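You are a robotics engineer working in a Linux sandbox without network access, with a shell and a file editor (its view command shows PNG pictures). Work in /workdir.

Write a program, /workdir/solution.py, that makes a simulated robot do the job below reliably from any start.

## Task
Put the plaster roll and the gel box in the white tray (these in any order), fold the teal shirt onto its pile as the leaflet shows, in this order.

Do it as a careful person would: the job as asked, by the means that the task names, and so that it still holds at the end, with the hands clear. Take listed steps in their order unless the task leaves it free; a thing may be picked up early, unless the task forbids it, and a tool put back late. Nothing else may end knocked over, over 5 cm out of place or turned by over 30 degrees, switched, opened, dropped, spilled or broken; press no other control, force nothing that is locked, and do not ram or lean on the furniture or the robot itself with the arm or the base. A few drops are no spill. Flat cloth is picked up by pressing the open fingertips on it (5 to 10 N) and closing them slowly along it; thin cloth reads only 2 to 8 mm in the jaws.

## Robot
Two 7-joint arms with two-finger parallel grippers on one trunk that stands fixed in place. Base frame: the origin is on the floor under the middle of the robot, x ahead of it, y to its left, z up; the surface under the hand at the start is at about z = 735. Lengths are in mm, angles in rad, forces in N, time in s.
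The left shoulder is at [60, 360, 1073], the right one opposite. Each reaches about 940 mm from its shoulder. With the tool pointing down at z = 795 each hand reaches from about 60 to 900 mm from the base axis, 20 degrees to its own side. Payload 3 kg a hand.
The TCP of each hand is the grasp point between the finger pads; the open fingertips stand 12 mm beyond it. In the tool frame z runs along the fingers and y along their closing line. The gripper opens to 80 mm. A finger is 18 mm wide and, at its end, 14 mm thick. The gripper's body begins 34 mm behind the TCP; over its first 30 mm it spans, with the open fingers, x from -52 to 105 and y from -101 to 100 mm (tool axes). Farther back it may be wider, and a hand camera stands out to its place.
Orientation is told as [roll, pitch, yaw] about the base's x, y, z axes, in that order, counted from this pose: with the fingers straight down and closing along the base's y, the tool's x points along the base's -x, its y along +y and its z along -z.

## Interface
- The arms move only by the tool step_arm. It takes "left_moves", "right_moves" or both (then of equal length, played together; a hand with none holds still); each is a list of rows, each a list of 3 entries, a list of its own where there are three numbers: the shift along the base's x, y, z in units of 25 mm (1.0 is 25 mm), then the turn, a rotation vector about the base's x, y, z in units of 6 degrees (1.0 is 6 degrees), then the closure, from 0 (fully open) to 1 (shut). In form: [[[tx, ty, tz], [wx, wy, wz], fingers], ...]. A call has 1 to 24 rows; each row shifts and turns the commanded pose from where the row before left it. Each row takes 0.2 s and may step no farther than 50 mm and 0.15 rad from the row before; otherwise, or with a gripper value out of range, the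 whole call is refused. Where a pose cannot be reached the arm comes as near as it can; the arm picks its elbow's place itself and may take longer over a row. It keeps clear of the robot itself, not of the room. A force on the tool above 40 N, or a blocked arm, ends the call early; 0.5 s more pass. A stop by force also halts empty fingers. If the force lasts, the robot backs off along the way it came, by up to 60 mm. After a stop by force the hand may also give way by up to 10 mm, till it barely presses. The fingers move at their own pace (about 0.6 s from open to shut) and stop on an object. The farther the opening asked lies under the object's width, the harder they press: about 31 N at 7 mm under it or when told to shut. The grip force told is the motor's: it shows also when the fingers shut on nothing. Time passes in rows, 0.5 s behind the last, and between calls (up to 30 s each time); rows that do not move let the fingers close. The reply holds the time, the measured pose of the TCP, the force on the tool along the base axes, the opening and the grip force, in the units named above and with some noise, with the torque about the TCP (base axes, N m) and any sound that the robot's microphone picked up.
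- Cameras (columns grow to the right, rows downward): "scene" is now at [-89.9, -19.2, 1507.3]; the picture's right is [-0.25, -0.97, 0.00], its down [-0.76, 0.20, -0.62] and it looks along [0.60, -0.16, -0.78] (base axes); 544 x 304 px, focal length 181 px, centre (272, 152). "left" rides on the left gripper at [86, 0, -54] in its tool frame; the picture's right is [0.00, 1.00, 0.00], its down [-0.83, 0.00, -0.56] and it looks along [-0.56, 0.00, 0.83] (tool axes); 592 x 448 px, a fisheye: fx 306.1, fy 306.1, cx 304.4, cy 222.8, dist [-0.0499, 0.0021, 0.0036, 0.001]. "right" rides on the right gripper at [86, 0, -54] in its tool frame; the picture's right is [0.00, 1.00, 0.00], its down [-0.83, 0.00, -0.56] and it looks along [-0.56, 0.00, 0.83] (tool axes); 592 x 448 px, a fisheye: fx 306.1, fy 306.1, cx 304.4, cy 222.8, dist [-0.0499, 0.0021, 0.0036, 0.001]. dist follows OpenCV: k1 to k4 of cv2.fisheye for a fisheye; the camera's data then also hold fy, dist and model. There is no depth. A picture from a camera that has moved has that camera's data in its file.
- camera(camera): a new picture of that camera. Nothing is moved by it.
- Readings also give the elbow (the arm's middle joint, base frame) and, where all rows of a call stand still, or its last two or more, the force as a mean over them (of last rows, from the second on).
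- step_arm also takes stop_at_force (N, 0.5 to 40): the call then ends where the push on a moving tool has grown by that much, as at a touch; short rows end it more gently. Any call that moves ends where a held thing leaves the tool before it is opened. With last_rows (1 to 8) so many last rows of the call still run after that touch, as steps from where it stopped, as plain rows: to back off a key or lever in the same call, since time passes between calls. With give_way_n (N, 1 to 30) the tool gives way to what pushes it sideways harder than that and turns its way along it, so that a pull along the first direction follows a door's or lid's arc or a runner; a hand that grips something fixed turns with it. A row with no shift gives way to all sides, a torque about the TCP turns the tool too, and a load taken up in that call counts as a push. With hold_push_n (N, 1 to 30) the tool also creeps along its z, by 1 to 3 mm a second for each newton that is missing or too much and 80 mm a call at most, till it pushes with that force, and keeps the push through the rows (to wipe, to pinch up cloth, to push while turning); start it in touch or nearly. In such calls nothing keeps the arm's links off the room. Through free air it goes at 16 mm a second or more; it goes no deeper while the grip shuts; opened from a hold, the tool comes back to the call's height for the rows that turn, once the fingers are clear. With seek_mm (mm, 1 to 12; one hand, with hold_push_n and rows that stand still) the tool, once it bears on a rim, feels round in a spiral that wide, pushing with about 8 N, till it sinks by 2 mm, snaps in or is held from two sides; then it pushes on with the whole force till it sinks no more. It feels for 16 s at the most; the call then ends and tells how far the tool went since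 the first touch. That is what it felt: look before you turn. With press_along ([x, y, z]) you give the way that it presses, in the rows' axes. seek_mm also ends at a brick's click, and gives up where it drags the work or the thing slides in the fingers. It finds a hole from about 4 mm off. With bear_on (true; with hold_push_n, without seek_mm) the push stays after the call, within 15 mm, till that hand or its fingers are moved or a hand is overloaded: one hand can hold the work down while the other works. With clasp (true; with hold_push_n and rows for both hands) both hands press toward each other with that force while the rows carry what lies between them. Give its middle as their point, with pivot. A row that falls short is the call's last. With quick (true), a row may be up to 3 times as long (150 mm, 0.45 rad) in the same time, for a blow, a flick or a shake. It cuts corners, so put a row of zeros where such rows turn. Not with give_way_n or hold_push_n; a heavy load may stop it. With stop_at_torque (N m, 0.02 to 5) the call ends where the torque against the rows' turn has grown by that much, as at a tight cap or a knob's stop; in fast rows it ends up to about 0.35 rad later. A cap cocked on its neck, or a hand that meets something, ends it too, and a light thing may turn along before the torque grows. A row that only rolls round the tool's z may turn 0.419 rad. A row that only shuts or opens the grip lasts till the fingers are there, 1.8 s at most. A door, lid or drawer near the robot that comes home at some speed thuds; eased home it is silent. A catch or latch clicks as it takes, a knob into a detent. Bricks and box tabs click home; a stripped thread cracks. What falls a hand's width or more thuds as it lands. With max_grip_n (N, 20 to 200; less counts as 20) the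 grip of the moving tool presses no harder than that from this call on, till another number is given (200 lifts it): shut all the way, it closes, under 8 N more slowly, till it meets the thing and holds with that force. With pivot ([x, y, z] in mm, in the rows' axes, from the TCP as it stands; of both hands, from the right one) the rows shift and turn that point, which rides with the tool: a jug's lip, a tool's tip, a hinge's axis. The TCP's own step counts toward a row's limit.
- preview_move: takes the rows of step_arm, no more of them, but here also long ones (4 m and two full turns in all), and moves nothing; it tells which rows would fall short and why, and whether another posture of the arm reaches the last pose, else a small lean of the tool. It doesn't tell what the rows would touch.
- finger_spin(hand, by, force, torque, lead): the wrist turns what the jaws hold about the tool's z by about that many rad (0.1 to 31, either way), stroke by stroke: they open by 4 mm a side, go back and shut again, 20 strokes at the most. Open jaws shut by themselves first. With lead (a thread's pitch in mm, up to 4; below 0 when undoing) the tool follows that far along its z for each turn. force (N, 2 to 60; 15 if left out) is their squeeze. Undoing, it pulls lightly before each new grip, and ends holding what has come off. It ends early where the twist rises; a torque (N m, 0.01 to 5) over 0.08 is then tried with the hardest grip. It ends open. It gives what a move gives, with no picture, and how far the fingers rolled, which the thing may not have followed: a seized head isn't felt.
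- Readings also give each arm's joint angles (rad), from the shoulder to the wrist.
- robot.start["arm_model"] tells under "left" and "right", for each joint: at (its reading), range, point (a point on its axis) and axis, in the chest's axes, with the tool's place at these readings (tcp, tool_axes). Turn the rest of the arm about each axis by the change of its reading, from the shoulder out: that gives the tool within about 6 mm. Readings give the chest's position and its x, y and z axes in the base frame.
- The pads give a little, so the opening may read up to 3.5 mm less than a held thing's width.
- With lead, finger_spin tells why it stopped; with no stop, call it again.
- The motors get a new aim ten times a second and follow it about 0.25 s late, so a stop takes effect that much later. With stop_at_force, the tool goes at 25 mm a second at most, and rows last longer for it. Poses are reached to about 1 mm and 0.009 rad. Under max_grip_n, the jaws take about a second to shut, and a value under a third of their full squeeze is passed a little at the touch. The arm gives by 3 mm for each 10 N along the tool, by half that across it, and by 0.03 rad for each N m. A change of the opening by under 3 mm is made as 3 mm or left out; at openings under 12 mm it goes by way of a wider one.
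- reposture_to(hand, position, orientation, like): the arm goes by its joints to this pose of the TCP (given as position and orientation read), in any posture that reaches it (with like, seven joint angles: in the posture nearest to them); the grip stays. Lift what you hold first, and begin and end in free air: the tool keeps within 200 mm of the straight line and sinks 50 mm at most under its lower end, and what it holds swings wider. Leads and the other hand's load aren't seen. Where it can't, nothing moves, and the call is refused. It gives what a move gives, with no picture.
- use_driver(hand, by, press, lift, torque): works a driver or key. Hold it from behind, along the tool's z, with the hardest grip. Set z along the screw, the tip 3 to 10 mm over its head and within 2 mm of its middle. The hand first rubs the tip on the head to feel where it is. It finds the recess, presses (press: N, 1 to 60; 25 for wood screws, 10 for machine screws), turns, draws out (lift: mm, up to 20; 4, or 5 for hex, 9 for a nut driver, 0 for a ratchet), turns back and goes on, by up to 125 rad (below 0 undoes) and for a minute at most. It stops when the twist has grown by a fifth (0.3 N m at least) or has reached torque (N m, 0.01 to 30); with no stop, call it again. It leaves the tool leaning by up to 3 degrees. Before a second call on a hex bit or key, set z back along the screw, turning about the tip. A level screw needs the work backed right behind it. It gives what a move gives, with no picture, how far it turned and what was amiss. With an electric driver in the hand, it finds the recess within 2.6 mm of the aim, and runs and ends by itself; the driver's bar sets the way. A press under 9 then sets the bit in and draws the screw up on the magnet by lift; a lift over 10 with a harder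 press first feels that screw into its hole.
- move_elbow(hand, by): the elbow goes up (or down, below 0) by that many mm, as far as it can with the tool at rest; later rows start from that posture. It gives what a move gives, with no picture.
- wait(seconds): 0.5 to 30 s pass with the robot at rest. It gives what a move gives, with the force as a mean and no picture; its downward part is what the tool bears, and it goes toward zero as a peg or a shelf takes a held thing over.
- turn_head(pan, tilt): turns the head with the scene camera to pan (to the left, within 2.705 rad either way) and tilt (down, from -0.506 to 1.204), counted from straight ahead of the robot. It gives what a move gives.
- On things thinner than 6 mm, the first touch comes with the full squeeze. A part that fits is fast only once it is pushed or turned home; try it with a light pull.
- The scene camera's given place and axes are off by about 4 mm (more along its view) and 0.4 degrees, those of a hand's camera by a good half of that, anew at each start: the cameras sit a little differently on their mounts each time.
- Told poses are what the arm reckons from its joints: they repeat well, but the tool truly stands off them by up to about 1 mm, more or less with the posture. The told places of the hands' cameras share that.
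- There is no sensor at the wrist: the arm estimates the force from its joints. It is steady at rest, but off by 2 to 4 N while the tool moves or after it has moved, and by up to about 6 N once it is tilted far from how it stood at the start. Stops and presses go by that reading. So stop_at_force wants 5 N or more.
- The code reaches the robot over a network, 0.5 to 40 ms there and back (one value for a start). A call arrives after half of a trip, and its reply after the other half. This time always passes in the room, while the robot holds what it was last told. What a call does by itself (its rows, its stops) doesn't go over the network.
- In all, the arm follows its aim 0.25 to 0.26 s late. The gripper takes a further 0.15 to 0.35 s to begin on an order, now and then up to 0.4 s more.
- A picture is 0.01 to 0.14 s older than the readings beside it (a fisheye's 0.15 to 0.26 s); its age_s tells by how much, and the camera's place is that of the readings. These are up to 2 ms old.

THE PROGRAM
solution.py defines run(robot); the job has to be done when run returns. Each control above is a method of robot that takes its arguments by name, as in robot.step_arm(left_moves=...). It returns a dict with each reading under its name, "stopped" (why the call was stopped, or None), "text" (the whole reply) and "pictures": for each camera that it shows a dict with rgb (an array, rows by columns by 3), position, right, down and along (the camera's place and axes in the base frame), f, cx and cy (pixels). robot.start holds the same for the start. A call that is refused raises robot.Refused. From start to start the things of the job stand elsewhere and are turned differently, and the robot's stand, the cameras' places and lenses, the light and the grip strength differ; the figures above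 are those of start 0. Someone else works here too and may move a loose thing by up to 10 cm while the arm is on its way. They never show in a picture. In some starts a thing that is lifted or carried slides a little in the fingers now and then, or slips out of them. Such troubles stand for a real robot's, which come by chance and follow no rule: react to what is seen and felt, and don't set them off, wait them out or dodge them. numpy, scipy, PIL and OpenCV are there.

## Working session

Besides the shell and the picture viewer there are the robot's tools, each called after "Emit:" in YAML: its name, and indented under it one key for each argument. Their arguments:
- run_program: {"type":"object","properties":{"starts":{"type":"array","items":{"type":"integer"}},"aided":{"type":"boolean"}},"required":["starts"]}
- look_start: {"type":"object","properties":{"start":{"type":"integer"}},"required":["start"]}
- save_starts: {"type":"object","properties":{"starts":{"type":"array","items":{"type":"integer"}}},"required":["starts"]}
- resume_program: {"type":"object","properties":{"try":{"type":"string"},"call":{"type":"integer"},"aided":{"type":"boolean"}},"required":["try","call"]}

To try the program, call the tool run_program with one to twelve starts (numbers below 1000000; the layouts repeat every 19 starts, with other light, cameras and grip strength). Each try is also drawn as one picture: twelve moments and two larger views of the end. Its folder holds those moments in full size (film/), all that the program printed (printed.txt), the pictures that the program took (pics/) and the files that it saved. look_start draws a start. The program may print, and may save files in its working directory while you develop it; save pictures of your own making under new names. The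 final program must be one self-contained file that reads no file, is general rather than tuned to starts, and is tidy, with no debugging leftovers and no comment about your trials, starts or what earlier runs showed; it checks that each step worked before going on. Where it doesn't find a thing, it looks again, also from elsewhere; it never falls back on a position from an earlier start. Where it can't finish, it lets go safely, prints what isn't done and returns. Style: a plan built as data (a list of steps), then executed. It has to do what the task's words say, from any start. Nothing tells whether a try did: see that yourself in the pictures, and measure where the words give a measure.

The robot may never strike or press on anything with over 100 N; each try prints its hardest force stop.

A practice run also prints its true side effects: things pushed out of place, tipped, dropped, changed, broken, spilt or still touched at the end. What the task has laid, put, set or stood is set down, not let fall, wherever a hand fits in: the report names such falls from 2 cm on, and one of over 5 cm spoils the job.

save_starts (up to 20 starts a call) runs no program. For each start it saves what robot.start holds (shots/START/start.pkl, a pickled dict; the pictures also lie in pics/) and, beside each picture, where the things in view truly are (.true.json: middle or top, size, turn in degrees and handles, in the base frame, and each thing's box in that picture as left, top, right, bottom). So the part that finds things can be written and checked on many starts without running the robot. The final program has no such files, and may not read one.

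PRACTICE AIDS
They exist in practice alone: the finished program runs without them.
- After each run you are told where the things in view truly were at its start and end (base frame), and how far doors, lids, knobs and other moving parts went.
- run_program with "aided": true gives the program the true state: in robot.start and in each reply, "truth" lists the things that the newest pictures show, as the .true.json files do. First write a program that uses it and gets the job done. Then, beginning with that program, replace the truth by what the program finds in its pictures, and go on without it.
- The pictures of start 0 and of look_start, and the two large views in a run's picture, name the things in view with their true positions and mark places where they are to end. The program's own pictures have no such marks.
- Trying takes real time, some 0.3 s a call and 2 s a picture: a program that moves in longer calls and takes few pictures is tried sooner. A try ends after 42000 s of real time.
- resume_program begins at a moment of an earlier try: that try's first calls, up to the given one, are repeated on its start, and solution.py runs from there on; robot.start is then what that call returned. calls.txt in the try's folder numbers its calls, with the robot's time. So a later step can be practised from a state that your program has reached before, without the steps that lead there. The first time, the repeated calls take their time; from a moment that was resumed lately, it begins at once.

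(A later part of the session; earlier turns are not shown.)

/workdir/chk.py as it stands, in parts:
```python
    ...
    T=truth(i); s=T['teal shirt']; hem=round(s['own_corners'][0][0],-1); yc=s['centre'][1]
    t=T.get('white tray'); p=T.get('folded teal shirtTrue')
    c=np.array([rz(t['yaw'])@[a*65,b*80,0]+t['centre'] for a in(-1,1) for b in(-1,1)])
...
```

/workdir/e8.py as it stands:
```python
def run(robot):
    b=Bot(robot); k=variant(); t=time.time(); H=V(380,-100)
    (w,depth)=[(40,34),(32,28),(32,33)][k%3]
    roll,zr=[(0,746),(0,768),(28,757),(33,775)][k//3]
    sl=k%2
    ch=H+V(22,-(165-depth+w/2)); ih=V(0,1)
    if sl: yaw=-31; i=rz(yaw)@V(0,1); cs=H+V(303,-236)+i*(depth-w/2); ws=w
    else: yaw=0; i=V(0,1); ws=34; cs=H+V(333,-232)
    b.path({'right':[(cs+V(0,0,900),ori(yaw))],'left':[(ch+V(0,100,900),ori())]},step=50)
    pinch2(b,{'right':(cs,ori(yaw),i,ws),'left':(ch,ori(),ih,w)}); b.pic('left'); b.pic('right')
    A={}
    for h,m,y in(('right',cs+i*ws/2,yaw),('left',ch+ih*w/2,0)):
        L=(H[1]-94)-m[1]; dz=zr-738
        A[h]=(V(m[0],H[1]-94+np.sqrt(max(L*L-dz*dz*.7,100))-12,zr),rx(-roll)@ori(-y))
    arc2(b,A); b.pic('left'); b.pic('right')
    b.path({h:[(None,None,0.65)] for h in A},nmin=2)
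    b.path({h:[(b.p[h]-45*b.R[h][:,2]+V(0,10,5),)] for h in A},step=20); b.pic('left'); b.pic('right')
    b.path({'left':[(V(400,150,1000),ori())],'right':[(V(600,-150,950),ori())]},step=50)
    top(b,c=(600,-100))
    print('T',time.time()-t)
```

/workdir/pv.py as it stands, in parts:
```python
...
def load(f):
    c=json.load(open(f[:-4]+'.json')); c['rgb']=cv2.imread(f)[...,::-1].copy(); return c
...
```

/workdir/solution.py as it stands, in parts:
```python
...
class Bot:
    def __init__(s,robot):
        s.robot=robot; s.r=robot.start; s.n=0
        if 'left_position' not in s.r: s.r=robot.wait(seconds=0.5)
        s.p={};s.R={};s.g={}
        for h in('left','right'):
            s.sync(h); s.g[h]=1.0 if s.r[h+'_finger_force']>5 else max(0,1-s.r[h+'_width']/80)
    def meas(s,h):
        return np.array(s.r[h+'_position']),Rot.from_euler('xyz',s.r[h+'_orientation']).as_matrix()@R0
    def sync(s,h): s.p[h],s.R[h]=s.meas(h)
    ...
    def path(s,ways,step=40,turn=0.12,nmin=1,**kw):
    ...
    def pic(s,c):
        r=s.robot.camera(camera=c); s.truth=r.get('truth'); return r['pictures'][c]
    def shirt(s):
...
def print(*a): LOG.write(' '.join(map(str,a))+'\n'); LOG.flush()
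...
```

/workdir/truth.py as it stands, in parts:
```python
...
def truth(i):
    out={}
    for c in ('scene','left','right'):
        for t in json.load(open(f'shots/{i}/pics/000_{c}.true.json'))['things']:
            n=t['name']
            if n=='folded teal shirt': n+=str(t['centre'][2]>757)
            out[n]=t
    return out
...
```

View /workdir/v/a.png

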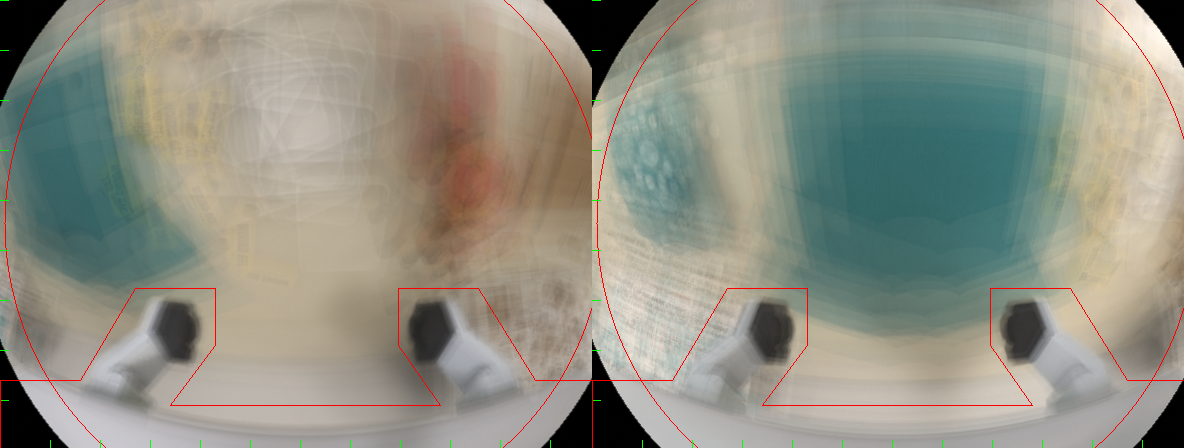

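```bash
cd /workdir && cat > c1_base.py <<'E'
"""Puts the plaster roll and the gel box in the tray, then folds the shirt onto its pile.

Lengths are in mm and angles in degrees.  Poses name the point between the fingertips.
"""
from collections import namedtuple

import cv2
import numpy as np
from scipy.ndimage import map_coordinates
from scipy.optimize import least_squares
from scipy.spatial.transform import Rotation

TABLE = 735.0
HANDS = ("left", "right")
SIDE = {"left": 1, "right": -1}
OPEN = 80.0
TIP = 12.0                      # the fingertips stand this far beyond the TCP
WRIST_REACH = 710.0             # farthest that a wrist is asked to go from its shoulder


class Trouble(Exception):
    """A step could not be done."""


# ---------------------------------------------------------------------------- geometry

def heading(angle):
    return np.array([np.cos(np.radians(angle)), np.sin(np.radians(angle))])


def bearing(vector):
    return np.degrees(np.arctan2(vector[1], vector[0]))


def wrapped(angle, period=360.0):
    return (angle + period / 2) % period - period / 2


def rectangle(length, width):
    return np.array([(1, 1), (-1, 1), (-1, -1), (1, -1)]) * (length / 2, width / 2)


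def along_line(corners, spacing, closed=False):
    """Evenly spaced points on a line through the corners."""
    corners = np.vstack([corners, corners[0]]) if closed else np.asarray(corners, float)
    way = np.r_[0, np.cumsum(np.linalg.norm(np.diff(corners, axis=0), axis=1))]
    marks = np.arange(0, way[-1], spacing)
    return np.stack([np.interp(marks, way, corners[:, k]) for k in (0, 1)], axis=1)


class Place(namedtuple("Place", "x y yaw")):
    """Where a thing lies on the table: its own axes are u (along its yaw) and v (to the left)."""

    @property
    def xy(self):
        return np.array([self.x, self.y])

    @property
    def axes(self):
        return np.array([heading(self.yaw), heading(self.yaw + 90)])

    def at(self, points):
        return np.asarray(points, float) @ self.axes + self.xy

    def local(self, points):
        return (np.asarray(points, float) - self.xy) @ self.axes.T

    def moved(self, shift):
        return Place(*(self.xy + shift), self.yaw)


class Pose(namedtuple("Pose", "x y z yaw pitch roll opening", defaults=(0.0, 0.0, 0.0, OPEN))):
    """A hand's fingertips, the tool's angles from straight down, and the opening asked."""

    @property
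    def xy(self):
        return np.array([self.x, self.y])

    @property
    def turn(self):
        return Rotation.from_euler("xyz", [self.roll, self.pitch, self.yaw], degrees=True)

    @property
    def pointing(self):
        return self.turn.apply([0.0, 0.0, -1.0])

    @property
    def tcp(self):
        return np.array(self[:3]) - TIP * self.pointing

    def but(self, **changes):
        return self._replace(**changes)

    def moved(self, shift=(0.0, 0.0), up=0.0, **changes):
        return self._replace(x=self.x + shift[0], y=self.y + shift[1], z=self.z + up, **changes)

    def toward(self, other, share):
        return Pose(*(np.array(self) + (np.array(other) - np.array(self)) * share))


def reaches(hand, pose):
    """Whether the wrist stays within the arm's length of the shoulder."""
    flange = pose.tcp - 207 * pose.pointing
    back = np.array([60.0, 360.0 * SIDE[hand], 1073.0]) - flange
    across = back - pose.pointing * (back @ pose.pointing)
    return np.linalg.norm(back - 88 * across / np.linalg.norm(across)) <= WRIST_REACH


def leaned(hand, pose, most=18):
    """The pose with the least lean about the closing line that brings it into reach."""
    for lean in range(0, most + 1, 2):
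        for pitch in (pose.pitch - lean, pose.pitch + lean):
            if reaches(hand, pose.but(pitch=pitch)):
                return pose.but(pitch=pitch)
    return pose.but(pitch=pose.pitch - most)


# ---------------------------------------------------------------------------- the arms

PARKED = {"left": Pose(430, 330, 1020), "right": Pose(430, -400, 1020)}


class Arms:
    """Moves the hands through lists of poses and keeps the newest readings."""

    def __init__(self, robot):
        self.robot = robot
        self.readings = robot.start
        self.opening = {hand: OPEN for hand in HANDS}

    def pose(self, hand):
        roll, pitch, yaw = np.degrees(self.readings[hand + "_orientation"])
        tcp = Pose(*self.readings[hand + "_position"], yaw, pitch, roll, self.opening[hand])
        return Pose(*(np.array(tcp[:3]) + TIP * tcp.pointing), *tcp[3:])

    def width(self, hand):
        return self.readings[hand + "_width"]

    def move(self, ways, step=48.0, **options):
        """Takes each hand named through its poses, the hands in step with each other."""
        tracks = {hand: [self.pose(hand)] for hand in ways}
        for goals in zip(*ways.values()):
            legs = [(track[-1], goal) for track, goal in zip(tracks.values(), goals)]
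            count = max(self.rows_needed(begin, end, step) for begin, end in legs)
            for track, (begin, end) in zip(tracks.values(), legs):
                track += [begin.toward(end, (k + 1) / count) for k in range(count)]
        length = len(next(iter(tracks.values()))) - 1
        for first in range(0, length, 24):
            parts = {hand: track[first:first + 25] for hand, track in tracks.items()}
            moves = {hand + "_moves": [self.row(a, b) for a, b in zip(part, part[1:])]
                     for hand, part in parts.items()}
            self.readings = self.robot.step_arm(**moves, **options)
            if self.readings["stopped"]:
                return False
            self.opening.update({hand: part[-1].opening for hand, part in parts.items()})
        return True

    @staticmethod
    def rows_needed(begin, end, step):
        turn = np.linalg.norm(np.array(end[3:6]) - np.array(begin[3:6]))
        if abs(end.yaw - begin.yaw) > 1:
            turn *= 1.0 + abs(np.sin(np.radians(max(abs(begin.pitch), abs(end.pitch))))) / 2
        shift = np.linalg.norm(np.array(end[:3]) - np.array(begin[:3]))
        return max(1, int(np.ceil(shift / step)), int(np.ceil(turn / 8.4)))

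    @staticmethod
    def row(begin, end):
        turn = (end.turn * begin.turn.inv()).as_rotvec(degrees=True)
        closure = float(np.clip(1 - end.opening / OPEN, 0, 1))
        return [((end.tcp - begin.tcp) / 25).tolist(), (turn / 6).tolist(), closure]

    def look(self, hand, point, height=1065.0):
        """A picture from over a point of the table, with the other hand out of the way."""
        other = HANDS[1 - HANDS.index(hand)]
        goal = Pose(point[0], point[1], height, pitch=15)
        while not reaches(hand, goal):
            goal = goal.moved(-10 * heading(bearing(goal.xy - (60, 360 * SIDE[hand]))))
        self.move({hand: [goal, goal], other: [PARKED[other]] * 2})
        return self.robot.camera(camera=hand)["pictures"][hand]


# ---------------------------------------------------------------------------- pictures

GRIPPER_IN_PICTURE = np.array([
    (0, 380), (80, 380), (135, 288), (215, 288), (215, 345), (170, 405), (440, 405),
    (398, 345), (398, 288), (478, 288), (535, 380), (592, 380), (592, 448), (0, 448)])


def project(picture, points):
    """Columns and rows at which a hand's fisheye camera shows points of the base frame."""
    rays = points - np.array(picture["position"])
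    x, y, z = (rays @ np.array(picture[axis]) for axis in ("right", "down", "along"))
    radius = np.hypot(x, y) + 1e-9
    angle = np.arctan2(radius, z)
    bent = angle * np.polyval([*picture["dist"][::-1], 1.0], angle ** 2) / radius
    return picture["cx"] + picture["f"] * bent * x, picture["cy"] + picture["fy"] * bent * y


class Map:
    """A picture redrawn on a level plane: rows run along x and columns along y."""

    def __init__(self, picture, z, centre, half, scale=1.0):
        self.scale = scale
        self.origin = np.asarray(centre, float) - half
        ticks = np.arange(0, 2 * half, scale)
        x, y = np.meshgrid(self.origin[0] + ticks, self.origin[1] + ticks, indexing="ij")
        columns, rows = (a.astype(np.float32) for a in project(picture, np.dstack([x, y, 0 * x + z])))
        usable = np.zeros(picture["rgb"].shape[:2], np.uint8)
        cv2.circle(usable, (int(picture["cx"]), int(picture["cy"])), 300, 1, -1)
        cv2.fillPoly(usable, [GRIPPER_IN_PICTURE], 0)
        usable[:2] = usable[:, :2] = usable[:, -2:] = 0
        self.seen = cv2.remap(usable, columns, rows, cv2.INTER_NEAREST) > 0
        self.rgb = cv2.remap(picture["rgb"].astype(np.float32), columns, rows, cv2.INTER_LINEAR)

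    def points(self, mask):
        return np.argwhere(mask) * self.scale + self.origin

    def sample(self, field, points):
        cells = (np.asarray(points) - self.origin) / self.scale
        return map_coordinates(np.asarray(field, np.float32), np.moveaxis(cells, -1, 0),
                               order=1, mode="nearest")

    def contrast(self, more, less, blur=1.5):
        """How much one colour channel outweighs another, whatever the brightness."""
        smooth = cv2.GaussianBlur(self.rgb, (0, 0), blur / self.scale)
        return (smooth[..., more] - smooth[..., less]) / (smooth[..., more] + smooth[..., less] + 8)

    def teal(self):
        return (self.contrast(1, 0) > 0.15) & (self.contrast(2, 0) > 0.08) & self.seen

    def distance(self, mask):
        """Distance from the mask's edge, below zero inside it."""
        inside, outside = (cv2.distanceTransform(m.astype(np.uint8), cv2.DIST_L2, 5) for m in (mask, ~mask))
        return np.where(mask, 0.5 - inside, outside - 0.5) * self.scale

    def match(self, mask, outline, yaws, band=24.0, cell=4.0):
        """The place where the mask best fills the outline and leaves a band round it free."""
        field = cv2.resize(np.where(mask, 1.0, -1.0 * self.seen).astype(np.float32), None,
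                           fx=self.scale / cell, fy=self.scale / cell, interpolation=cv2.INTER_AREA)
        middle = (outline.min(axis=0) + outline.max(axis=0)) / 2
        half = int((np.linalg.norm(outline - middle, axis=1).max() + band) / cell) + 1
        field = np.pad(field, half)
        best = (-1.0, None)
        for yaw in yaws:
            corners = Place(0, 0, yaw).at(outline - middle) / cell + half
            shape = np.zeros((2 * half + 1,) * 2, np.uint8)
            cv2.fillPoly(shape, [np.round(corners[:, ::-1]).astype(np.int32)], 1)
            ring = (cv2.distanceTransform(1 - shape, cv2.DIST_L2, 3) * cell <= band) & (shape == 0)
            weights = (shape / shape.sum() - ring / ring.sum()).astype(np.float32) / 2
            _, score, _, (column, row) = cv2.minMaxLoc(cv2.matchTemplate(field, weights, cv2.TM_CCORR))
            if score > best[0]:
                centre = Place(*(self.origin + (np.array([row, column]) + 0.5) * cell), yaw)
                best = (score, Place(*centre.at(-middle), yaw))
        return best

    def fit(self, mask, edge, guess):
        """The place that lays the edge points on the mask's edge, and the share that lie on it."""
        distance = self.distance(mask)

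        def gaps(values):
            points = Place(*values).at(edge)
            return self.sample(distance, points) * self.sample(self.seen, points)

        values = np.array(guess, float)
        for slack in (8.0, 2.5):
            values = least_squares(gaps, values, loss="cauchy", f_scale=slack, x_scale=(1, 1, 0.3),
                                   diff_step=None, jac="3-point").x
        return Place(*values), np.mean(np.abs(gaps(values)) < 5)

    def run_of(self, mask, starts, direction, longest):
        """How far the mask goes on from each start in a direction."""
        marks = np.arange(0.0, longest)
        inside = self.sample(mask, starts[:, None] + marks[:, None] * direction) > 0.5
        return np.where(inside.all(axis=1), longest, np.argmin(inside, axis=1) - 0.5)

E
cat > c3_cloth.py <<'E'

# ---------------------------------------------------------------------------- the shirt

# Half of the spread shirt's outline, from the middle of the hem: u to the collar, v sideways.
HALF_SHIRT = np.array([(0, 0), (0, 165), (260, 165), (247, 203), (337, 257), (405, 135),
                       (435, 60), (447, 53), (434, 28), (430, 0)], float)
COLLAR_END = 447.0
FOLD_LINE = 93.0                # half the width of a folded shirt
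CUFF = np.array([292.0, 230.0])
CUFF_SLANT = 31.0
HEM_CORNER = np.array([22.0, 165.0])
CLOTH = TABLE + 5               # the plane in which the shirt's outline is read

K = dict(depth=28, first=1.3, second=2.0, apex=0.85, cuff_pull=10, hem_pull=10, release="A", lag=1,
         hem_v=14, hem_depth=32, hem_land=423, hem_loop=14, hem_lean=14, end_depth=34, end_roll=0,
         lay_roll=40, lay_over=40, lay_z=778)

Grip = namedtuple("Grip", "edge inward yaw depth pitch roll", defaults=(0.0, 0.0))


def half_shirt(side):
    return HALF_SHIRT * (1, side)


def shirt_outline(folded):
    """The shirt's outline with the sides named folded in."""
    outline = np.vstack([half_shirt(1), half_shirt(-1)[-2:0:-1]])
    for side in folded:
        outer = side * outline[:, 1] > FOLD_LINE
        outline[outer] = np.c_[np.where(outline[outer, 0] > 0, 421, 0), np.full(outer.sum(), side * FOLD_LINE)]
    return outline


def find_shirt(arms, near, folded):
    """The shirt's place, by the middle of its hem, with the map and the mask it was read from."""
    outline = shirt_outline(folded)
    spread = [side for side in (1, -1) if side not in folded]
    edge = (np.vstack([along_line(half_shirt(side), 6) for side in spread]) if spread
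            else along_line(outline, 6, closed=True))
    for shift in ((0, 0), (0, 0), (-60, 120), (-60, -120)):
        view = Map(arms.look("right", near + shift), CLOTH, near, 450)
        mask = view.teal()
        score, guess = view.match(mask, outline, np.arange(-40, 41, 5))
        if score < 0.55:
            continue
        shirt, share = view.fit(mask, edge, guess)
        middle = shirt.at((220, 0))
        if share > 0.6 and np.linalg.norm(middle - near) < 130:
            return shirt, view, mask
        near = middle
    raise Trouble("the shirt was not found")


def side_edge(view, mask, shirt, side, stations):
    """How far the cloth reaches to one side of the shirt's middle at these distances from the hem."""
    starts = shirt.at([(u, 0) for u in stations])
    return view.run_of(mask, starts, side * shirt.axes[1], 280)


def pinch(arms, grips, above):
    """Presses the open fingertips on edges of the cloth and gathers the edges between them."""
    ready, strokes = {}, {}
    for hand, grip in grips.items():
        opening = grip.depth + 4
        start = Pose(*(grip.edge + grip.inward * (grip.depth - opening / 2)), above,
                     grip.yaw, grip.pitch, grip.roll, opening)
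        start = leaned(hand, start)
        ready[hand] = [start.moved(up=35), start]
        strokes[hand] = [start] * 3 + [
            start.moved(grip.inward * grip.depth / 2 * np.clip((k - K["lag"]) / 8, 0, 1), opening=opening * max(0, 1 - k / 8))
            for k in range(1, 11)]
    arms.move(ready)
    arms.move(strokes, hold_push_n=7, press_along=[0, 0, -1])
    return all(arms.width(hand) > 1.2 for hand in grips)


def swing(begin, end, steps=10):
    """Poses on an arch that keeps the flap hanging slack over its fold."""
    span = np.linalg.norm(end.xy - begin.xy)
    poses = []
    for k in range(1, steps + 1):
        share = k / steps if 2 * k <= steps else (1 - np.cos(np.pi * k / steps)) / 2
        off = abs(2 * share - 1)
        rise = 1 - off ** K["first"] if 2 * k <= steps else (1 - off ** 2) ** (1 / K["second"])
        poses.append(begin.toward(end, share).moved(up=K["apex"] * span / 2 * rise))
    return poses


def let_go(arms, onward):
    """Opens the fingers and lifts them off, on the way that lays the gathered edge flat."""
    ways = {}
    for hand, way in onward.items():
        here = arms.pose(hand)
        if K["release"] == "A":
            ways[hand] = [here.but(opening=14), here.but(opening=28), here.but(opening=28), here.moved(way * 4, 18, opening=28),
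                          here.moved(way * 10, 50, opening=28)]
        elif K["release"] == "B":
            ways[hand] = [here.but(opening=12), here.moved(way * 4, 0, opening=26), here.moved(way * 12, 2, opening=40), here.moved(way * 20, 4, opening=40),
                          here.moved(way * 32, 6, opening=40), here.moved(way * 45, 9, opening=40), here.moved(way * 55, 50, opening=40)]
        else:
            ways[hand] = [here.but(opening=12), here.moved(way * 0, 2, opening=20), here.moved(way * 4, 7, opening=20), here.moved(way * 14, 12, opening=20),
                          here.moved(way * 26, 15, opening=20), here.moved(way * 38, 20, opening=20), here.moved(way * 45, 50, opening=20)]
    arms.move(ways)


def side_grips(shirt, side):
    """The near hand takes the cuff and the other hand the corner of the hem."""
    cuff_hand, hem_hand = HANDS[::side]
    slant = shirt.yaw + side * CUFF_SLANT
    return {cuff_hand: Grip(shirt.at(CUFF * (1, side)), -side * heading(slant + 90), slant, K["depth"]),
            hem_hand: Grip(shirt.at(HEM_CORNER * (1, side)), -side * shirt.axes[1], shirt.yaw, K["depth"])}


def side_landings(shirt, side, line, z):
    """Where the hands come down, mirrored in the fold line."""
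    landings = {}
    for (hand, grip), pull, rise in zip(side_grips(shirt, side).items(), (K["cuff_pull"], K["hem_pull"]), (z, 0)):
        u, v = shirt.local(grip.edge + grip.inward * grip.depth)
        landing = Pose(*shirt.at((u, side * (2 * line - pull) - v)), TABLE + 11 + rise, 2 * shirt.yaw - grip.yaw, opening=0)
        landings[hand] = leaned(hand, landing)
    return landings


def shift_into_reach(shirt):
    """How far to draw the spread shirt so that the left hand reaches its part of both side folds."""
    for leftward in range(0, 161, 10):
        shift = np.array([-min(30, leftward / 2), leftward])
        there = shirt.moved(shift)
        corner = Pose(*there.at(HEM_CORNER * (1, -1)), TABLE)
        if reaches("left", corner) and reaches("left", side_landings(there, 1, FOLD_LINE, 0)["left"]):
            break
    return shift


def fold_side(job, side):
    arms = job.arms
    shirt, view, mask = find_shirt(arms, job.shirt.at((220, 0)), job.folded)
    job.note(shirt, view, mask)
    shift = np.zeros(2) if job.folded else shift_into_reach(shirt)
    grips = side_grips(shirt, side)
    arms.move({hand: [leaned(hand, Pose(*grip.edge, 880, grip.yaw, opening=grip.depth + 4))] for hand, grip in grips.items()})
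    pinch(arms, grips, TABLE + 7)
    job.shirt = shirt.moved(shift)
    landings = side_landings(job.shirt, side, FOLD_LINE, 3 * len(job.folded))
    ways = {}
    for hand, grip in grips.items():
        held = arms.pose(hand).moved(-side * 3 * shirt.axes[1], 5)
        drawn = held.moved(shift)
        drag = [held.toward(drawn, share) for share in np.linspace(0, 1, 2 + int(np.linalg.norm(shift) / 30))] if shift.any() else [held]
        ways[hand] = drag + [leaned(hand, pose) for pose in swing(drawn, landings[hand])]
    arms.move(ways)
    let_go(arms, {hand: -side * heading(pose.yaw + 90) for hand, pose in landings.items()})
    arms.move({hand: [arms.pose(hand).moved((0, 40 * SIDE[hand]), 90)] for hand in grips})
    job.folded.append(side)


def fold_hem(job):
    arms = job.arms
    shirt, view, mask = find_shirt(arms, job.shirt.at((220, 0)), job.folded)
    job.note(shirt, view, mask)
    forward = shirt.axes[0]
    shift = np.array([min(0.0, 735 - shirt.at((K["hem_land"], 0))[0]), 0.0])
    grips, landings = {}, {}
    corners = {side: np.median(side_edge(view, mask, shirt, side, range(15, 46, 5))) for side in (1, -1)}
    offset = (corners[1] - corners[-1]) / 2
    shoulders = {side: np.median(side_edge(view, mask, shirt, side, range(360, 401, 5))) for side in (1, -1)}
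    drift = (shoulders[1] - shoulders[-1]) / 2 - offset
    job.shirt = shirt.moved(shift)
    for hand, side in SIDE.items():
        v = side * (corners[side] - K["hem_v"])
        hem = 40 - np.median(view.run_of(mask, shirt.at([(40, v + k) for k in (-6, 0, 6)]), -forward, 80))
        grips[hand] = Grip(shirt.at((hem, v)), forward, shirt.yaw - side * 90, K["hem_depth"], -K["hem_lean"])
        landings[hand] = Pose(*job.shirt.at((K["hem_land"] - K["hem_depth"], v + drift)), TABLE + 17,
                              shirt.yaw - side * 90, -K["hem_lean"], opening=0)
    arms.move({hand: [Pose(*(grip.edge + (0, 20 * SIDE[hand])), 880, grip.yaw, grip.pitch, opening=grip.depth + 4)]
               for hand, grip in grips.items()})
    pinch(arms, grips, TABLE + 11)
    ways = {}
    for hand in grips:
        held = arms.pose(hand).moved(3 * forward, 6)
        drawn = held.moved(shift, up=4)
        drag = [held.toward(drawn, share) for share in np.linspace(0, 1, 2 + int(np.linalg.norm(shift) / 30))]
        ways[hand] = drag + swing(drawn, landings[hand], 16)
    arms.move(ways)
    let_go(arms, {hand: forward for hand in grips})
    arms.move({hand: [arms.pose(hand).moved((-40, 40 * SIDE[hand]), 90)] for hand in grips})


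def find_packet(arms, near):
    view = Map(arms.look("right", near.xy, 1000), TABLE + 10, near.xy, 250)
    mask = view.teal()
    outline = rectangle(222, 2 * FOLD_LINE)
    score, guess = view.match(mask, outline, near.yaw + np.arange(-20, 21, 5))
    packet, share = view.fit(mask, along_line(outline, 5, closed=True), guess)
    return packet, view, mask


def turn_over(job):
    arms = job.arms
    packet, view, mask = find_packet(arms, Place(*job.shirt.at((325, 0)), job.shirt.yaw))
    job.note(packet, view, mask)
    forward = packet.axes[0]
    back = np.median(view.run_of(mask, packet.at([(0, v) for v in range(-20, 21, 5)]), -forward, 200))
    grip = Grip(packet.at((-back, 0)), forward, packet.yaw - 90, K["end_depth"], 0, K["end_roll"])
    arms.move({"right": [Pose(*grip.edge, 860, grip.yaw, opening=grip.depth + 4)]})
    pinch(arms, {"right": grip}, TABLE + 16)
    held = arms.pose("right")
    lifted = held.moved(150 * forward, roll=0).but(z=1010)
    arms.move({"right": [held.moved(3 * forward, 10), held.moved(90 * forward, 150), lifted]}, step=30)
    job.peek()
    pile = job.pile
    over = Pose(*pile.at((114 + K["lay_over"], 0)), 1010, pile.yaw + 90, 0, 10, 0)
    arms.move({"right": [over]})
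    job.peek()
    end = Pose(*pile.at((-114 + 20, 0)), K["lay_z"], pile.yaw + 90, 0, K["lay_roll"], 0)
    arms.move({"right": [over.moved(-K["lay_over"] * pile.axes[0], -50), end.moved(35 * pile.axes[0], 25), end]}, step=22)
    job.peek()
    back = -pile.axes[0]
    arms.move({"right": [end.but(opening=12), end.but(opening=24), end.moved(back * 6, 3, opening=24), end.moved(back * 20, 8, opening=24),
                         end.moved(back * 40, 20, opening=24), end.moved(back * 60, 110, opening=24)]})
    view = Map(arms.look("right", pile.xy, 1000), 775, pile.xy, 250)
    job.note(pile, view, view.teal())

E
cat > dev.py <<'E'

# ---- dev harness
import os, time, json
START=int(os.getcwd().split('start')[-1].split('_')[0])
LOG=open('log.txt','w')
def log(*a): LOG.write(' '.join(str(np.round(x,1).tolist()) if isinstance(x,(np.ndarray,tuple,float)) else str(x) for x in a)+'\n'); LOG.flush()
class Spy:
    def __init__(s,r): s.r=r; s.start=r.start; s.Refused=r.Refused; s.truth={}; s.take(r.start); s.t0=time.time()
    def take(s,r):
        for t in r.get('truth') or []:
            n=t['name']
            if n=='folded teal shirt': n='pile' if t['centre'][2]>757 else 'under'
            s.truth[n]=t
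    def __getattr__(s,n):
        def f(**k):
            r=getattr(s.r,n)(**k); s.take(r)
            if n=='step_arm':
                hs=[h for h in HANDS if h+'_moves' in k]
                log('  m',r['clock'],len(k[hs[0]+'_moves']),*[f"{h[0]}{np.round(r[h+'_position']).astype(int).tolist()} F{np.round(r[h+'_force']).astype(int).tolist()} w{r[h+'_width']}" for h in hs],'real %d'%(time.time()-s.t0))
                if 'hold_push_n' in k: log('W',*[r[h+'_width'] for h in hs])
                if r['stopped']: log('! stopped',r['clock'],r['stopped'])
                for x in r:
                    if 'reach' in x or 'short' in x: log('!',r['clock'],x[:22],str(r[x])[:110])
            if n=='camera' and 'teal shirt' in s.truth: log('Z',s.truth['teal shirt'].get('top_z'),{a:b for a,b in s.truth['teal shirt'].items() if a not in('name','box')})
            return r
        return f
NOTE=[0]
def note(place,view,mask):
    NOTE[0]+=1; im=np.clip(view.rgb,0,255).astype(np.uint8).copy(); c=place.at((220,0)) if len(im)>600 else place.xy
    r,q=((c-view.origin)/view.scale).astype(int); h=280 if len(im)>600 else 170
    im=np.pad(im,((h,h),(h,h),(0,0)))[r:r+2*h,q:q+2*h]; cv2.imwrite(f'o{NOTE[0]}.png',im[::-1,::-1,::-1])
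    if len(view.rgb)>600: log('P',tuple(place),'L',side_edge(view,mask,place,1,(20,120,220,320,400)),'R',side_edge(view,mask,place,-1,(20,120,220,320,400)))
    else: log('P',tuple(place),'size',[float(view.run_of(mask,place.at([p]),np.array(d)@place.axes,200)[0]) for p,d in(((0,0),(-1,0)),((0,53),(1,0)),((0,-53),(1,0)),((-80,0),(0,1)),((70,0),(0,1)),((-80,0),(0,-1)),((70,0),(0,-1)))])
E
cat > e.py <<'E'
class Job: pass
def put(arms,t,slot,width,yaws,others):
    c=np.array(t['centre'][:2])
    def room(y):
        f=[c+s*heading(y+90)*(width/2+16) for s in(1,-1)]
        return min(np.linalg.norm(p-o) for p in f for o in others)
    y=max(yaws,key=room); a=Pose(*c,TABLE+7,y,opening=width+18); a=leaned('left',a)
    arms.move({'left':[a.but(z=830),a],'right':[PARKED['right']]*2})
    arms.move({'left':[a.but(opening=0)]},max_grip_n=20); log('held',arms.width('left'))
    e=Pose(*slot.xy,TABLE+12,y+wrapped(slot.yaw-y,180),opening=0)
    arms.move({'left':[a.moved(up=42,opening=0),e.but(z=a.z+42),e]})
    arms.move({'left':[e.but(opening=width+8)]*2+[e.moved(up=90,opening=width+8)]},max_grip_n=200)
def run(robot):
    robot=Spy(robot); arms=Arms(robot); job=Job(); job.arms=arms; job.note=note; job.folded=[]
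    job.peek=lambda:(robot.camera(camera='scene'),robot.camera(camera='right'))
    K.update(VAR[START]); log('#',VAR[START])
    arms.look('left',(600,130)); T=robot.truth
    json.dump(T,open('truth.json','w'))
    arms.look('right',(600,-520),1020); p=T['pile']; job.pile=Place(*p['centre'][:2],p['yaw']+90)
    t=T['white tray']; tray=Place(*t['centre'][:2],t['yaw']+90); b=T['gel box']; r=T['plaster roll']; bp=Place(*b['centre'][:2],b['yaw'])
    put(arms,r,Place(*tray.at((40,0)),tray.yaw),44,range(-80,81,20),[bp.at((u,0)) for u in(-35,0,35)])
    put(arms,b,Place(*tray.at((-30,0)),tray.yaw+90),32,[wrapped(b['yaw'],180)],[np.zeros(2)])
    arms.look('left',tray.xy,960); json.dump(T,open('truth2.json','w'))
    job.shirt=Place(400,-200,0)
    try:
        fold_side(job,1); fold_side(job,-1); fold_hem(job); turn_over(job)
    except Trouble as e: log('! trouble',e)
    json.dump(T,open('truth3.json','w'))
VAR={}
for i,s in enumerate([19+1,19+2,19+3,19+4,19+7,19+8,19+9,19+11,19+14,19+15,19+16,19+18]):
    VAR[s]=dict(release='ABC'[i%3],end_depth=(34,46)[i%2],end_roll=(0,-10)[i//2%2],hem_depth=(32,40)[i//3%2],lay_roll=(40,25)[i//6],first=(1.3,1.7)[i//4%2])
E
cat > mk.sh <<'E'
#!/bin/bash
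cat c[0-9]_*.py dev.py "$@" > solution.py; python3 -m py_compile solution.py
E
cp e8.py e8_old.py; ./mk.sh e.py
cat > mock.py <<'E'
# dry run with synthetic pictures: catches crashes and refused rows
import sys,os,pickle,numpy as np,runpy,json,copy,cv2
from scipy.spatial.transform import Rotation as Rot
sys.path.insert(0,'/workdir'); os.chdir('/workdir'); from truth import truth
class Refused(Exception): pass
R0=np.diag([-1.,1,-1])
class M:
    Refused=Refused
    def __init__(s,i):
        s.start=pickle.load(open(f'/workdir/shots/{i}/start.pkl','rb')); T={**TR[0],**TR[i]}; s.start['truth']=list(T.values()); s.r=copy.deepcopy(s.start); s.n=0
        s.T=T; sh=T['teal shirt']; s.hem=np.array([sh['own_corners'][0][0],sh['centre'][1]]); s.last={}
    def step_arm(s,**k):
        n=None
        for h in('left','right'):
            rows=k.get(h+'_moves')
            if rows is None: continue
            json.dumps(k); assert 1<=len(rows)<=24,len(rows); assert n in(None,len(rows)); n=len(rows)
            p=np.array(s.r[h+'_position']); R=Rot.from_euler('xyz',s.r[h+'_orientation'])
            for d,w,g in rows:
                assert np.linalg.norm(d)*25<=50.001 and np.linalg.norm(w)*np.radians(6)<=.15 and 0<=g<=1,(d,w,g)
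                p=p+np.array(d)*25; R=Rot.from_rotvec(np.array(w)*np.radians(6))*R
                a=R.as_euler('xyz',degrees=True); q=G['Pose'](*p,a[2],a[1],a[0]); q=G['Pose'](*(p+12*q.pointing),*q[3:])
                G['WRIST_REACH']+=9; ok=G['reaches'](h,q); G['WRIST_REACH']-=9
                if not ok: print('far',h,np.round(q),s.n)
            s.r[h+'_position']=p.tolist(); s.r[h+'_orientation']=R.as_euler('xyz').tolist(); s.r[h+'_width']=max(4,80*(1-g))
        if 'hold_push_n' in k: s.n+=1; s.pend=True
        if s.n==1 and getattr(s,'pend',0): s.pend=False; s.hem=s.hem+G['shift_into_reach'](G['Place'](*s.hem,0))
        if s.n==3 and getattr(s,'pend',0): s.pend=False; s.hem[0]=min(s.hem[0],312)
        s.r['clock']+=.2*n+.5
        return dict(s.r)
    def camera(s,camera):
        c=dict(s.start['pictures'][camera])
        if camera!='scene':
            R=Rot.from_euler('xyz',s.r[camera+'_orientation']).as_matrix()@R0
            c.update(position=np.array(s.r[camera+'_position'])+R@[86,0,-54],right=R@[0,1,0],down=R@[-.827,0,-.562],along=R@[-.562,0,.827])
            im=np.zeros((448,592,3),np.uint8)+np.uint8([200,190,170])
            def poly(P,z,col):
                P=G['along_line'](P,5,True); u,v=G['project'](c,np.c_[P,P[:,0]*0+z]); cv2.fillPoly(im,[np.c_[u,v].round().astype(np.int32)],col)
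            if s.n<3: poly(G['shirt_outline']([1,-1][:s.n])+s.hem,740,(60,140,140))
            elif s.n==3: poly(G['rectangle'](222,186)+s.hem+(325,0),745,(60,140,140))
            c['rgb']=im
        return {'pictures':{camera:c},'truth':s.start['truth']}
    def preview_move(s,**k): return {'text':'','stopped':None}
    def __getattr__(s,n):
        if n=='pend': raise AttributeError
        return lambda **k: dict(s.r)
TR={i:truth(i) for i in range(19)}
for k in map(int,sys.argv[1:]):
    d=f'/tmp/mock/x_start{k}'; os.makedirs(d,exist_ok=True); os.chdir(d)
    m=M(k%19); G={}; exec(compile(open('/workdir/solution.py').read(),'solution.py','exec'),G); G['run'](m); print(k,'ok %.0fs'%m.r['clock'],m.n,end='; ')
E
time python3 mock.py 20 21 22 23 26 27 28 30 33 34 35 37; cut -c1-170 /tmp/mock/x_start22/log.txt | grep -v ^Z
```

```text
far left [734. -91. 742.  31.  -8.   0.  80.] 0
far left [735. -92. 742.  31.  -8.   0.  80.] 0
far left [735. -92. 742.  31.  -8.   0.  80.] 0
far left [735. -95. 747.  31.  -8.   0.  80.] 1
20 ok 98s 4; 21 ok 96s 4; far left [784.   5. 747.  31.  -4.   0.  80.] 1
far right [ 794. -536. 1010.   83.   -0.   10.   80.] 4
far right [ 798. -557. 1010.   91.    0.   10.   80.] 4
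22 ok 97s 4; 23 ok 95s 4; 26 ok 96s 4; 27 ok 96s 4; far left [734. -89. 742.  31.  -8.   0.  80.] 0
far left [735. -91. 742.  31.  -8.   0.  80.] 0
far left [736. -92. 742.  31.  -8.   0.  80.] 0
far left [736. -92. 742.  31.  -8.   0.  80.] 0
far left [736. -95. 747.  31.  -8.   0.  80.] 1
28 ok 99s 4; far left [ 748. -111.  761.  -90.  -14.    0.   80.] 3
far left [ 758. -111.  802.  -90.  -14.    0.   80.] 3
30 ok 98s 4; 33 ok 95s 4; 34 ok 95s 4; far left [ 740. -111.  761.  -90.  -14.    0.   80.] 3
far left [ 750. -111.  802.  -90.  -14.    0.   80.] 3
35 ok 97s 4; far left [785.   8. 742.  31.  -4.   0.  80.] 0
far left [785.   8. 742.  31.  -4.   0.  80.] 0
far left [785.   5. 747.  31.  -4.   0.  80.] 1
far right [ 773. -619. 1010.   82.    0.   10.   80.] 4
37 ok 96s 4; # {'release': 'C', 'end_depth': 34, 'end_roll': -10, 'hem_depth': 32, 'lay_roll': 40, 'first': 1.3}
  m 1.5 5 l[603, 130, 1077] F[0, 0, 0] w80.0 r[430, -400, 1032] F[0, 0, 0] w80.0 real 0
  m 3.4 7 l[430, 330, 1032] F[0, 0, 0] w80.0 r[603, -520, 1032] F[0, 0, 0] w80.0 real 0
  m 5.9 10 l[546, 47, 754] F[0, 0, 0] w62.0 r[430, -400, 1032] F[0, 0, 0] w80.0 real 0
  m 6.6 1 l[546, 47, 754] F[0, 0, 0] w4 real 0
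held 4
  m 8.1 5 l[595, 171, 759] F[0, 0, 0] w4 real 0
  m 9.4 4 l[595, 171, 849] F[0, 0, 0] w52.0 real 0
  m 10.9 5 l[636, 40, 754] F[0, 0, 0] w50.0 r[430, -400, 1032] F[0, 0, 0] w80.0 real 0
  m 11.6 1 l[636, 40, 754] F[0, 0, 0] w4 real 0
held 4
  m 14.3 11 l[525, 175, 759] F[0, 0, 0] w4 real 0
  m 15.6 4 l[525, 175, 849] F[0, 0, 0] w40.0 real 0
  m 18.7 13 l[558, 173, 972] F[0, 0, 0] w80.0 r[430, -400, 1032] F[0, 0, 0] w80.0 real 0
  m 20.6 7 l[430, 330, 1032] F[0, 0, 0] w80.0 r[623, -200, 1077] F[0, 0, 0] w80.0 real 0
P [479.0, -200.2, 0.0] L [164.5, 164.5, 164.5, 246.5, 147.5] R [165.5, 165.5, 165.5, 248.5, 144.5]
  m 23.1 10 l[771, 30, 892] F[0, 0, 0] w32.0 r[501, -35, 892] F[0, 0, 0] w32.0 real 0
  m 24.4 4 l[776, 19, 754] F[0, 0, 0] w32.0 r[501, -47, 754] F[0, 0, 0] w32.0 real 0
  m 27.5 13 l[784, 7, 754] F[0, 0, 0] w4 r[501, -61, 754] F[0, 0, 0] w4 real 0
W 4 4
  m 31.4 17 l[752, -118, 757] F[0, 0, 0] w4 r[471, -51, 758] F[0, 0, 0] w4 real 0
  m 33.3 7 l[729, -157, 807] F[0, 0, 0] w20.0 r[471, -96, 808] F[0, 0, 0] w20.0 real 0
  m 34.4 3 l[729, -117, 897] F[0, 0, 0] w20.0 r[471, -136, 898] F[0, 0, 0] w20.0 real 0
  m 37.5 13 l[430, 330, 1032] F[0, 0, 0] w80.0 r[672, -90, 1077] F[0, 0, 0] w80.0 real 0
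P [449.1, -90.3, -0.1] L [93.5, 93.5, 93.5, 94.5, 94.5] R [165.5, 165.5, 165.5, 245.5, 144.5]
  m 40.6 13 l[471, -255, 892] F[0, 0, 0] w32.0 r[741, -321, 892] F[0, 0, 0] w32.0 real 0
  m 41.9 4 l[471, -243, 754] F[0, 0, 0] w32.0 r[747, -310, 754] F[0, 0, 0] w32.0 real 0
  m 45.0 13 l[471, -229, 754] F[0, 0, 0] w4 r[754, -298, 754] F[0, 0, 0] w4 real 0
W 4 4
  m 48.1 13 l[471, -129, 758] F[0, 0, 0] w4 r[756, -61, 761] F[0, 0, 0] w4 real 0
  m 50.0 7 l[471, -84, 808] F[0, 0, 0] w20.0 r[732, -22, 811] F[0, 0, 0] w20.0 real 0
  m 51.1 3 l[471, -44, 898] F[0, 0, 0] w20.0 r[732, -62, 901] F[0, 0, 0] w20.0 real 0
  m 53.6 10 l[430, 330, 1032] F[0, 0, 0] w80.0 r[672, -91, 1077] F[0, 0, 0] w80.0 real 0
P [449.0, -89.9, -0.0] L [93.5, 92.5, 92.5, 92.5, 93.5] R [93.5, 93.5, 94.5, 93.5, 93.5]
  m 56.7 13 l[447, 12, 892] F[0, 0, 0] w36.0 r[448, -192, 892] F[0, 0, 0] w36.0 real 0
  m 58.0 4 l[461, -8, 758] F[0, 0, 0] w36.0 r[462, -172, 758] F[0, 0, 0] w36.0 real 0
  m 61.1 13 l[477, -8, 758] F[0, 0, 0] w4 r[478, -172, 758] F[0, 0, 0] w4 real 0
W 4 4
  m 66.0 22 l[703, -9, 764] F[0, 0, 0] w4 r[703, -172, 764] F[0, 0, 0] w4 real 0
  m 67.9 7 l[748, -9, 814] F[0, 0, 0] w20.0 r[748, -172, 814] F[0, 0, 0] w20.0 real 0
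  m 69.0 3 l[708, 31, 904] F[0, 0, 0] w20.0 r[708, -212, 904] F[0, 0, 0] w20.0 real 0
  m 72.3 14 l[430, 330, 1032] F[0, 0, 0] w80.0 r[640, -90, 1012] F[0, 0, 0] w80.0 real 0
P [637.1, -90.0, -0.1] size [110.5, 110.5, 110.5, 93.5, 93.5, 93.5, 93.5]
  m 75.4 13 r[527, -90, 872] F[0, 0, 0] w38.0 real 0
  m 76.5 3 r[544, -90, 763] F[0, 0, 0] w38.0 real 0
  m 79.6 13 r[561, -90, 763] F[0, 0, 0] w4 real 0
W 4
  m 82.5 12 r[709, -90, 1022] F[0, 0, 0] w4 real 0
  m 87.4 22 r[800, -557, 1022] F[0, 0, 0] w4 real 0
  m 91.1 16 r[558, -562, 787] F[0, 0, 0] w4 real 0
  m 93.0 7 r[498, -563, 897] F[0, 0, 0] w24.000000000000004 real 0
  m 96.5 15 l[430, 330, 1032] F[0, 0, 0] w80.0 r[647, -560, 1012] F[0, 0, 0] w80.0 real 0
P [644.0, -560.0, 1.0] size [-0.5, -0.5, -0.5, -0.5, -0.5, -0.5, -0.5]
real	0m9.744s
user	0m7.262s
sys	0m0.751s
```

```bash
cd /workdir && python3 - <<'E'
s=open('c3_cloth.py').read()
s=s.replace("        start = leaned(hand, start)\n","        start = start.but(pitch=leaned(hand, start.moved(grip.inward * opening / 2)).pitch)\n")
s=s.replace("min(0.0, 735 - shirt","min(0.0, 700 - shirt")
s=s.replace("1010, pile.yaw + 90, 0, 10, 0)","995, pile.yaw + 90, 0, -20, 0)").replace('0, K["lay_roll"], 0)','0, -K["lay_roll"], 0)').replace("but(z=1010)","but(z=995)").replace("pile.axes[0], -50)","pile.axes[0], -35)")
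open('c3_cloth.py','w').write(s)
s=open('e.py').read().replace("(0,-10)[i//2%2]","(0,10)[i//2%2]"); open('e.py','w').write(s)
s=open('mock.py').read().replace("312)","277)"); open('mock.py','w').write(s)
E
./mk.sh e.py; python3 mock.py 20 21 22 23 26 27 28 30 33 34 35 37
cat > logs.sh <<'E'
#!/bin/bash
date; for d in $(ls -d runs/$(printf %03d $1)_* | sort -V); do echo "== ${d#*_}"; grep -E "${2:-^(#|W|P|!|held)}" $d/log.txt | cut -c1-${3:-170}; done
E
```

```text
20 ok 99s 4; 21 ok 96s 4; 22 ok 96s 4; 23 ok 95s 4; 26 ok 96s 4; 27 ok 96s 4; 28 ok 99s 4; 30 ok 98s 4; 33 ok 95s 4; 34 ok 95s 4; 35 ok 97s 4; 37 ok 96s 4; 
```

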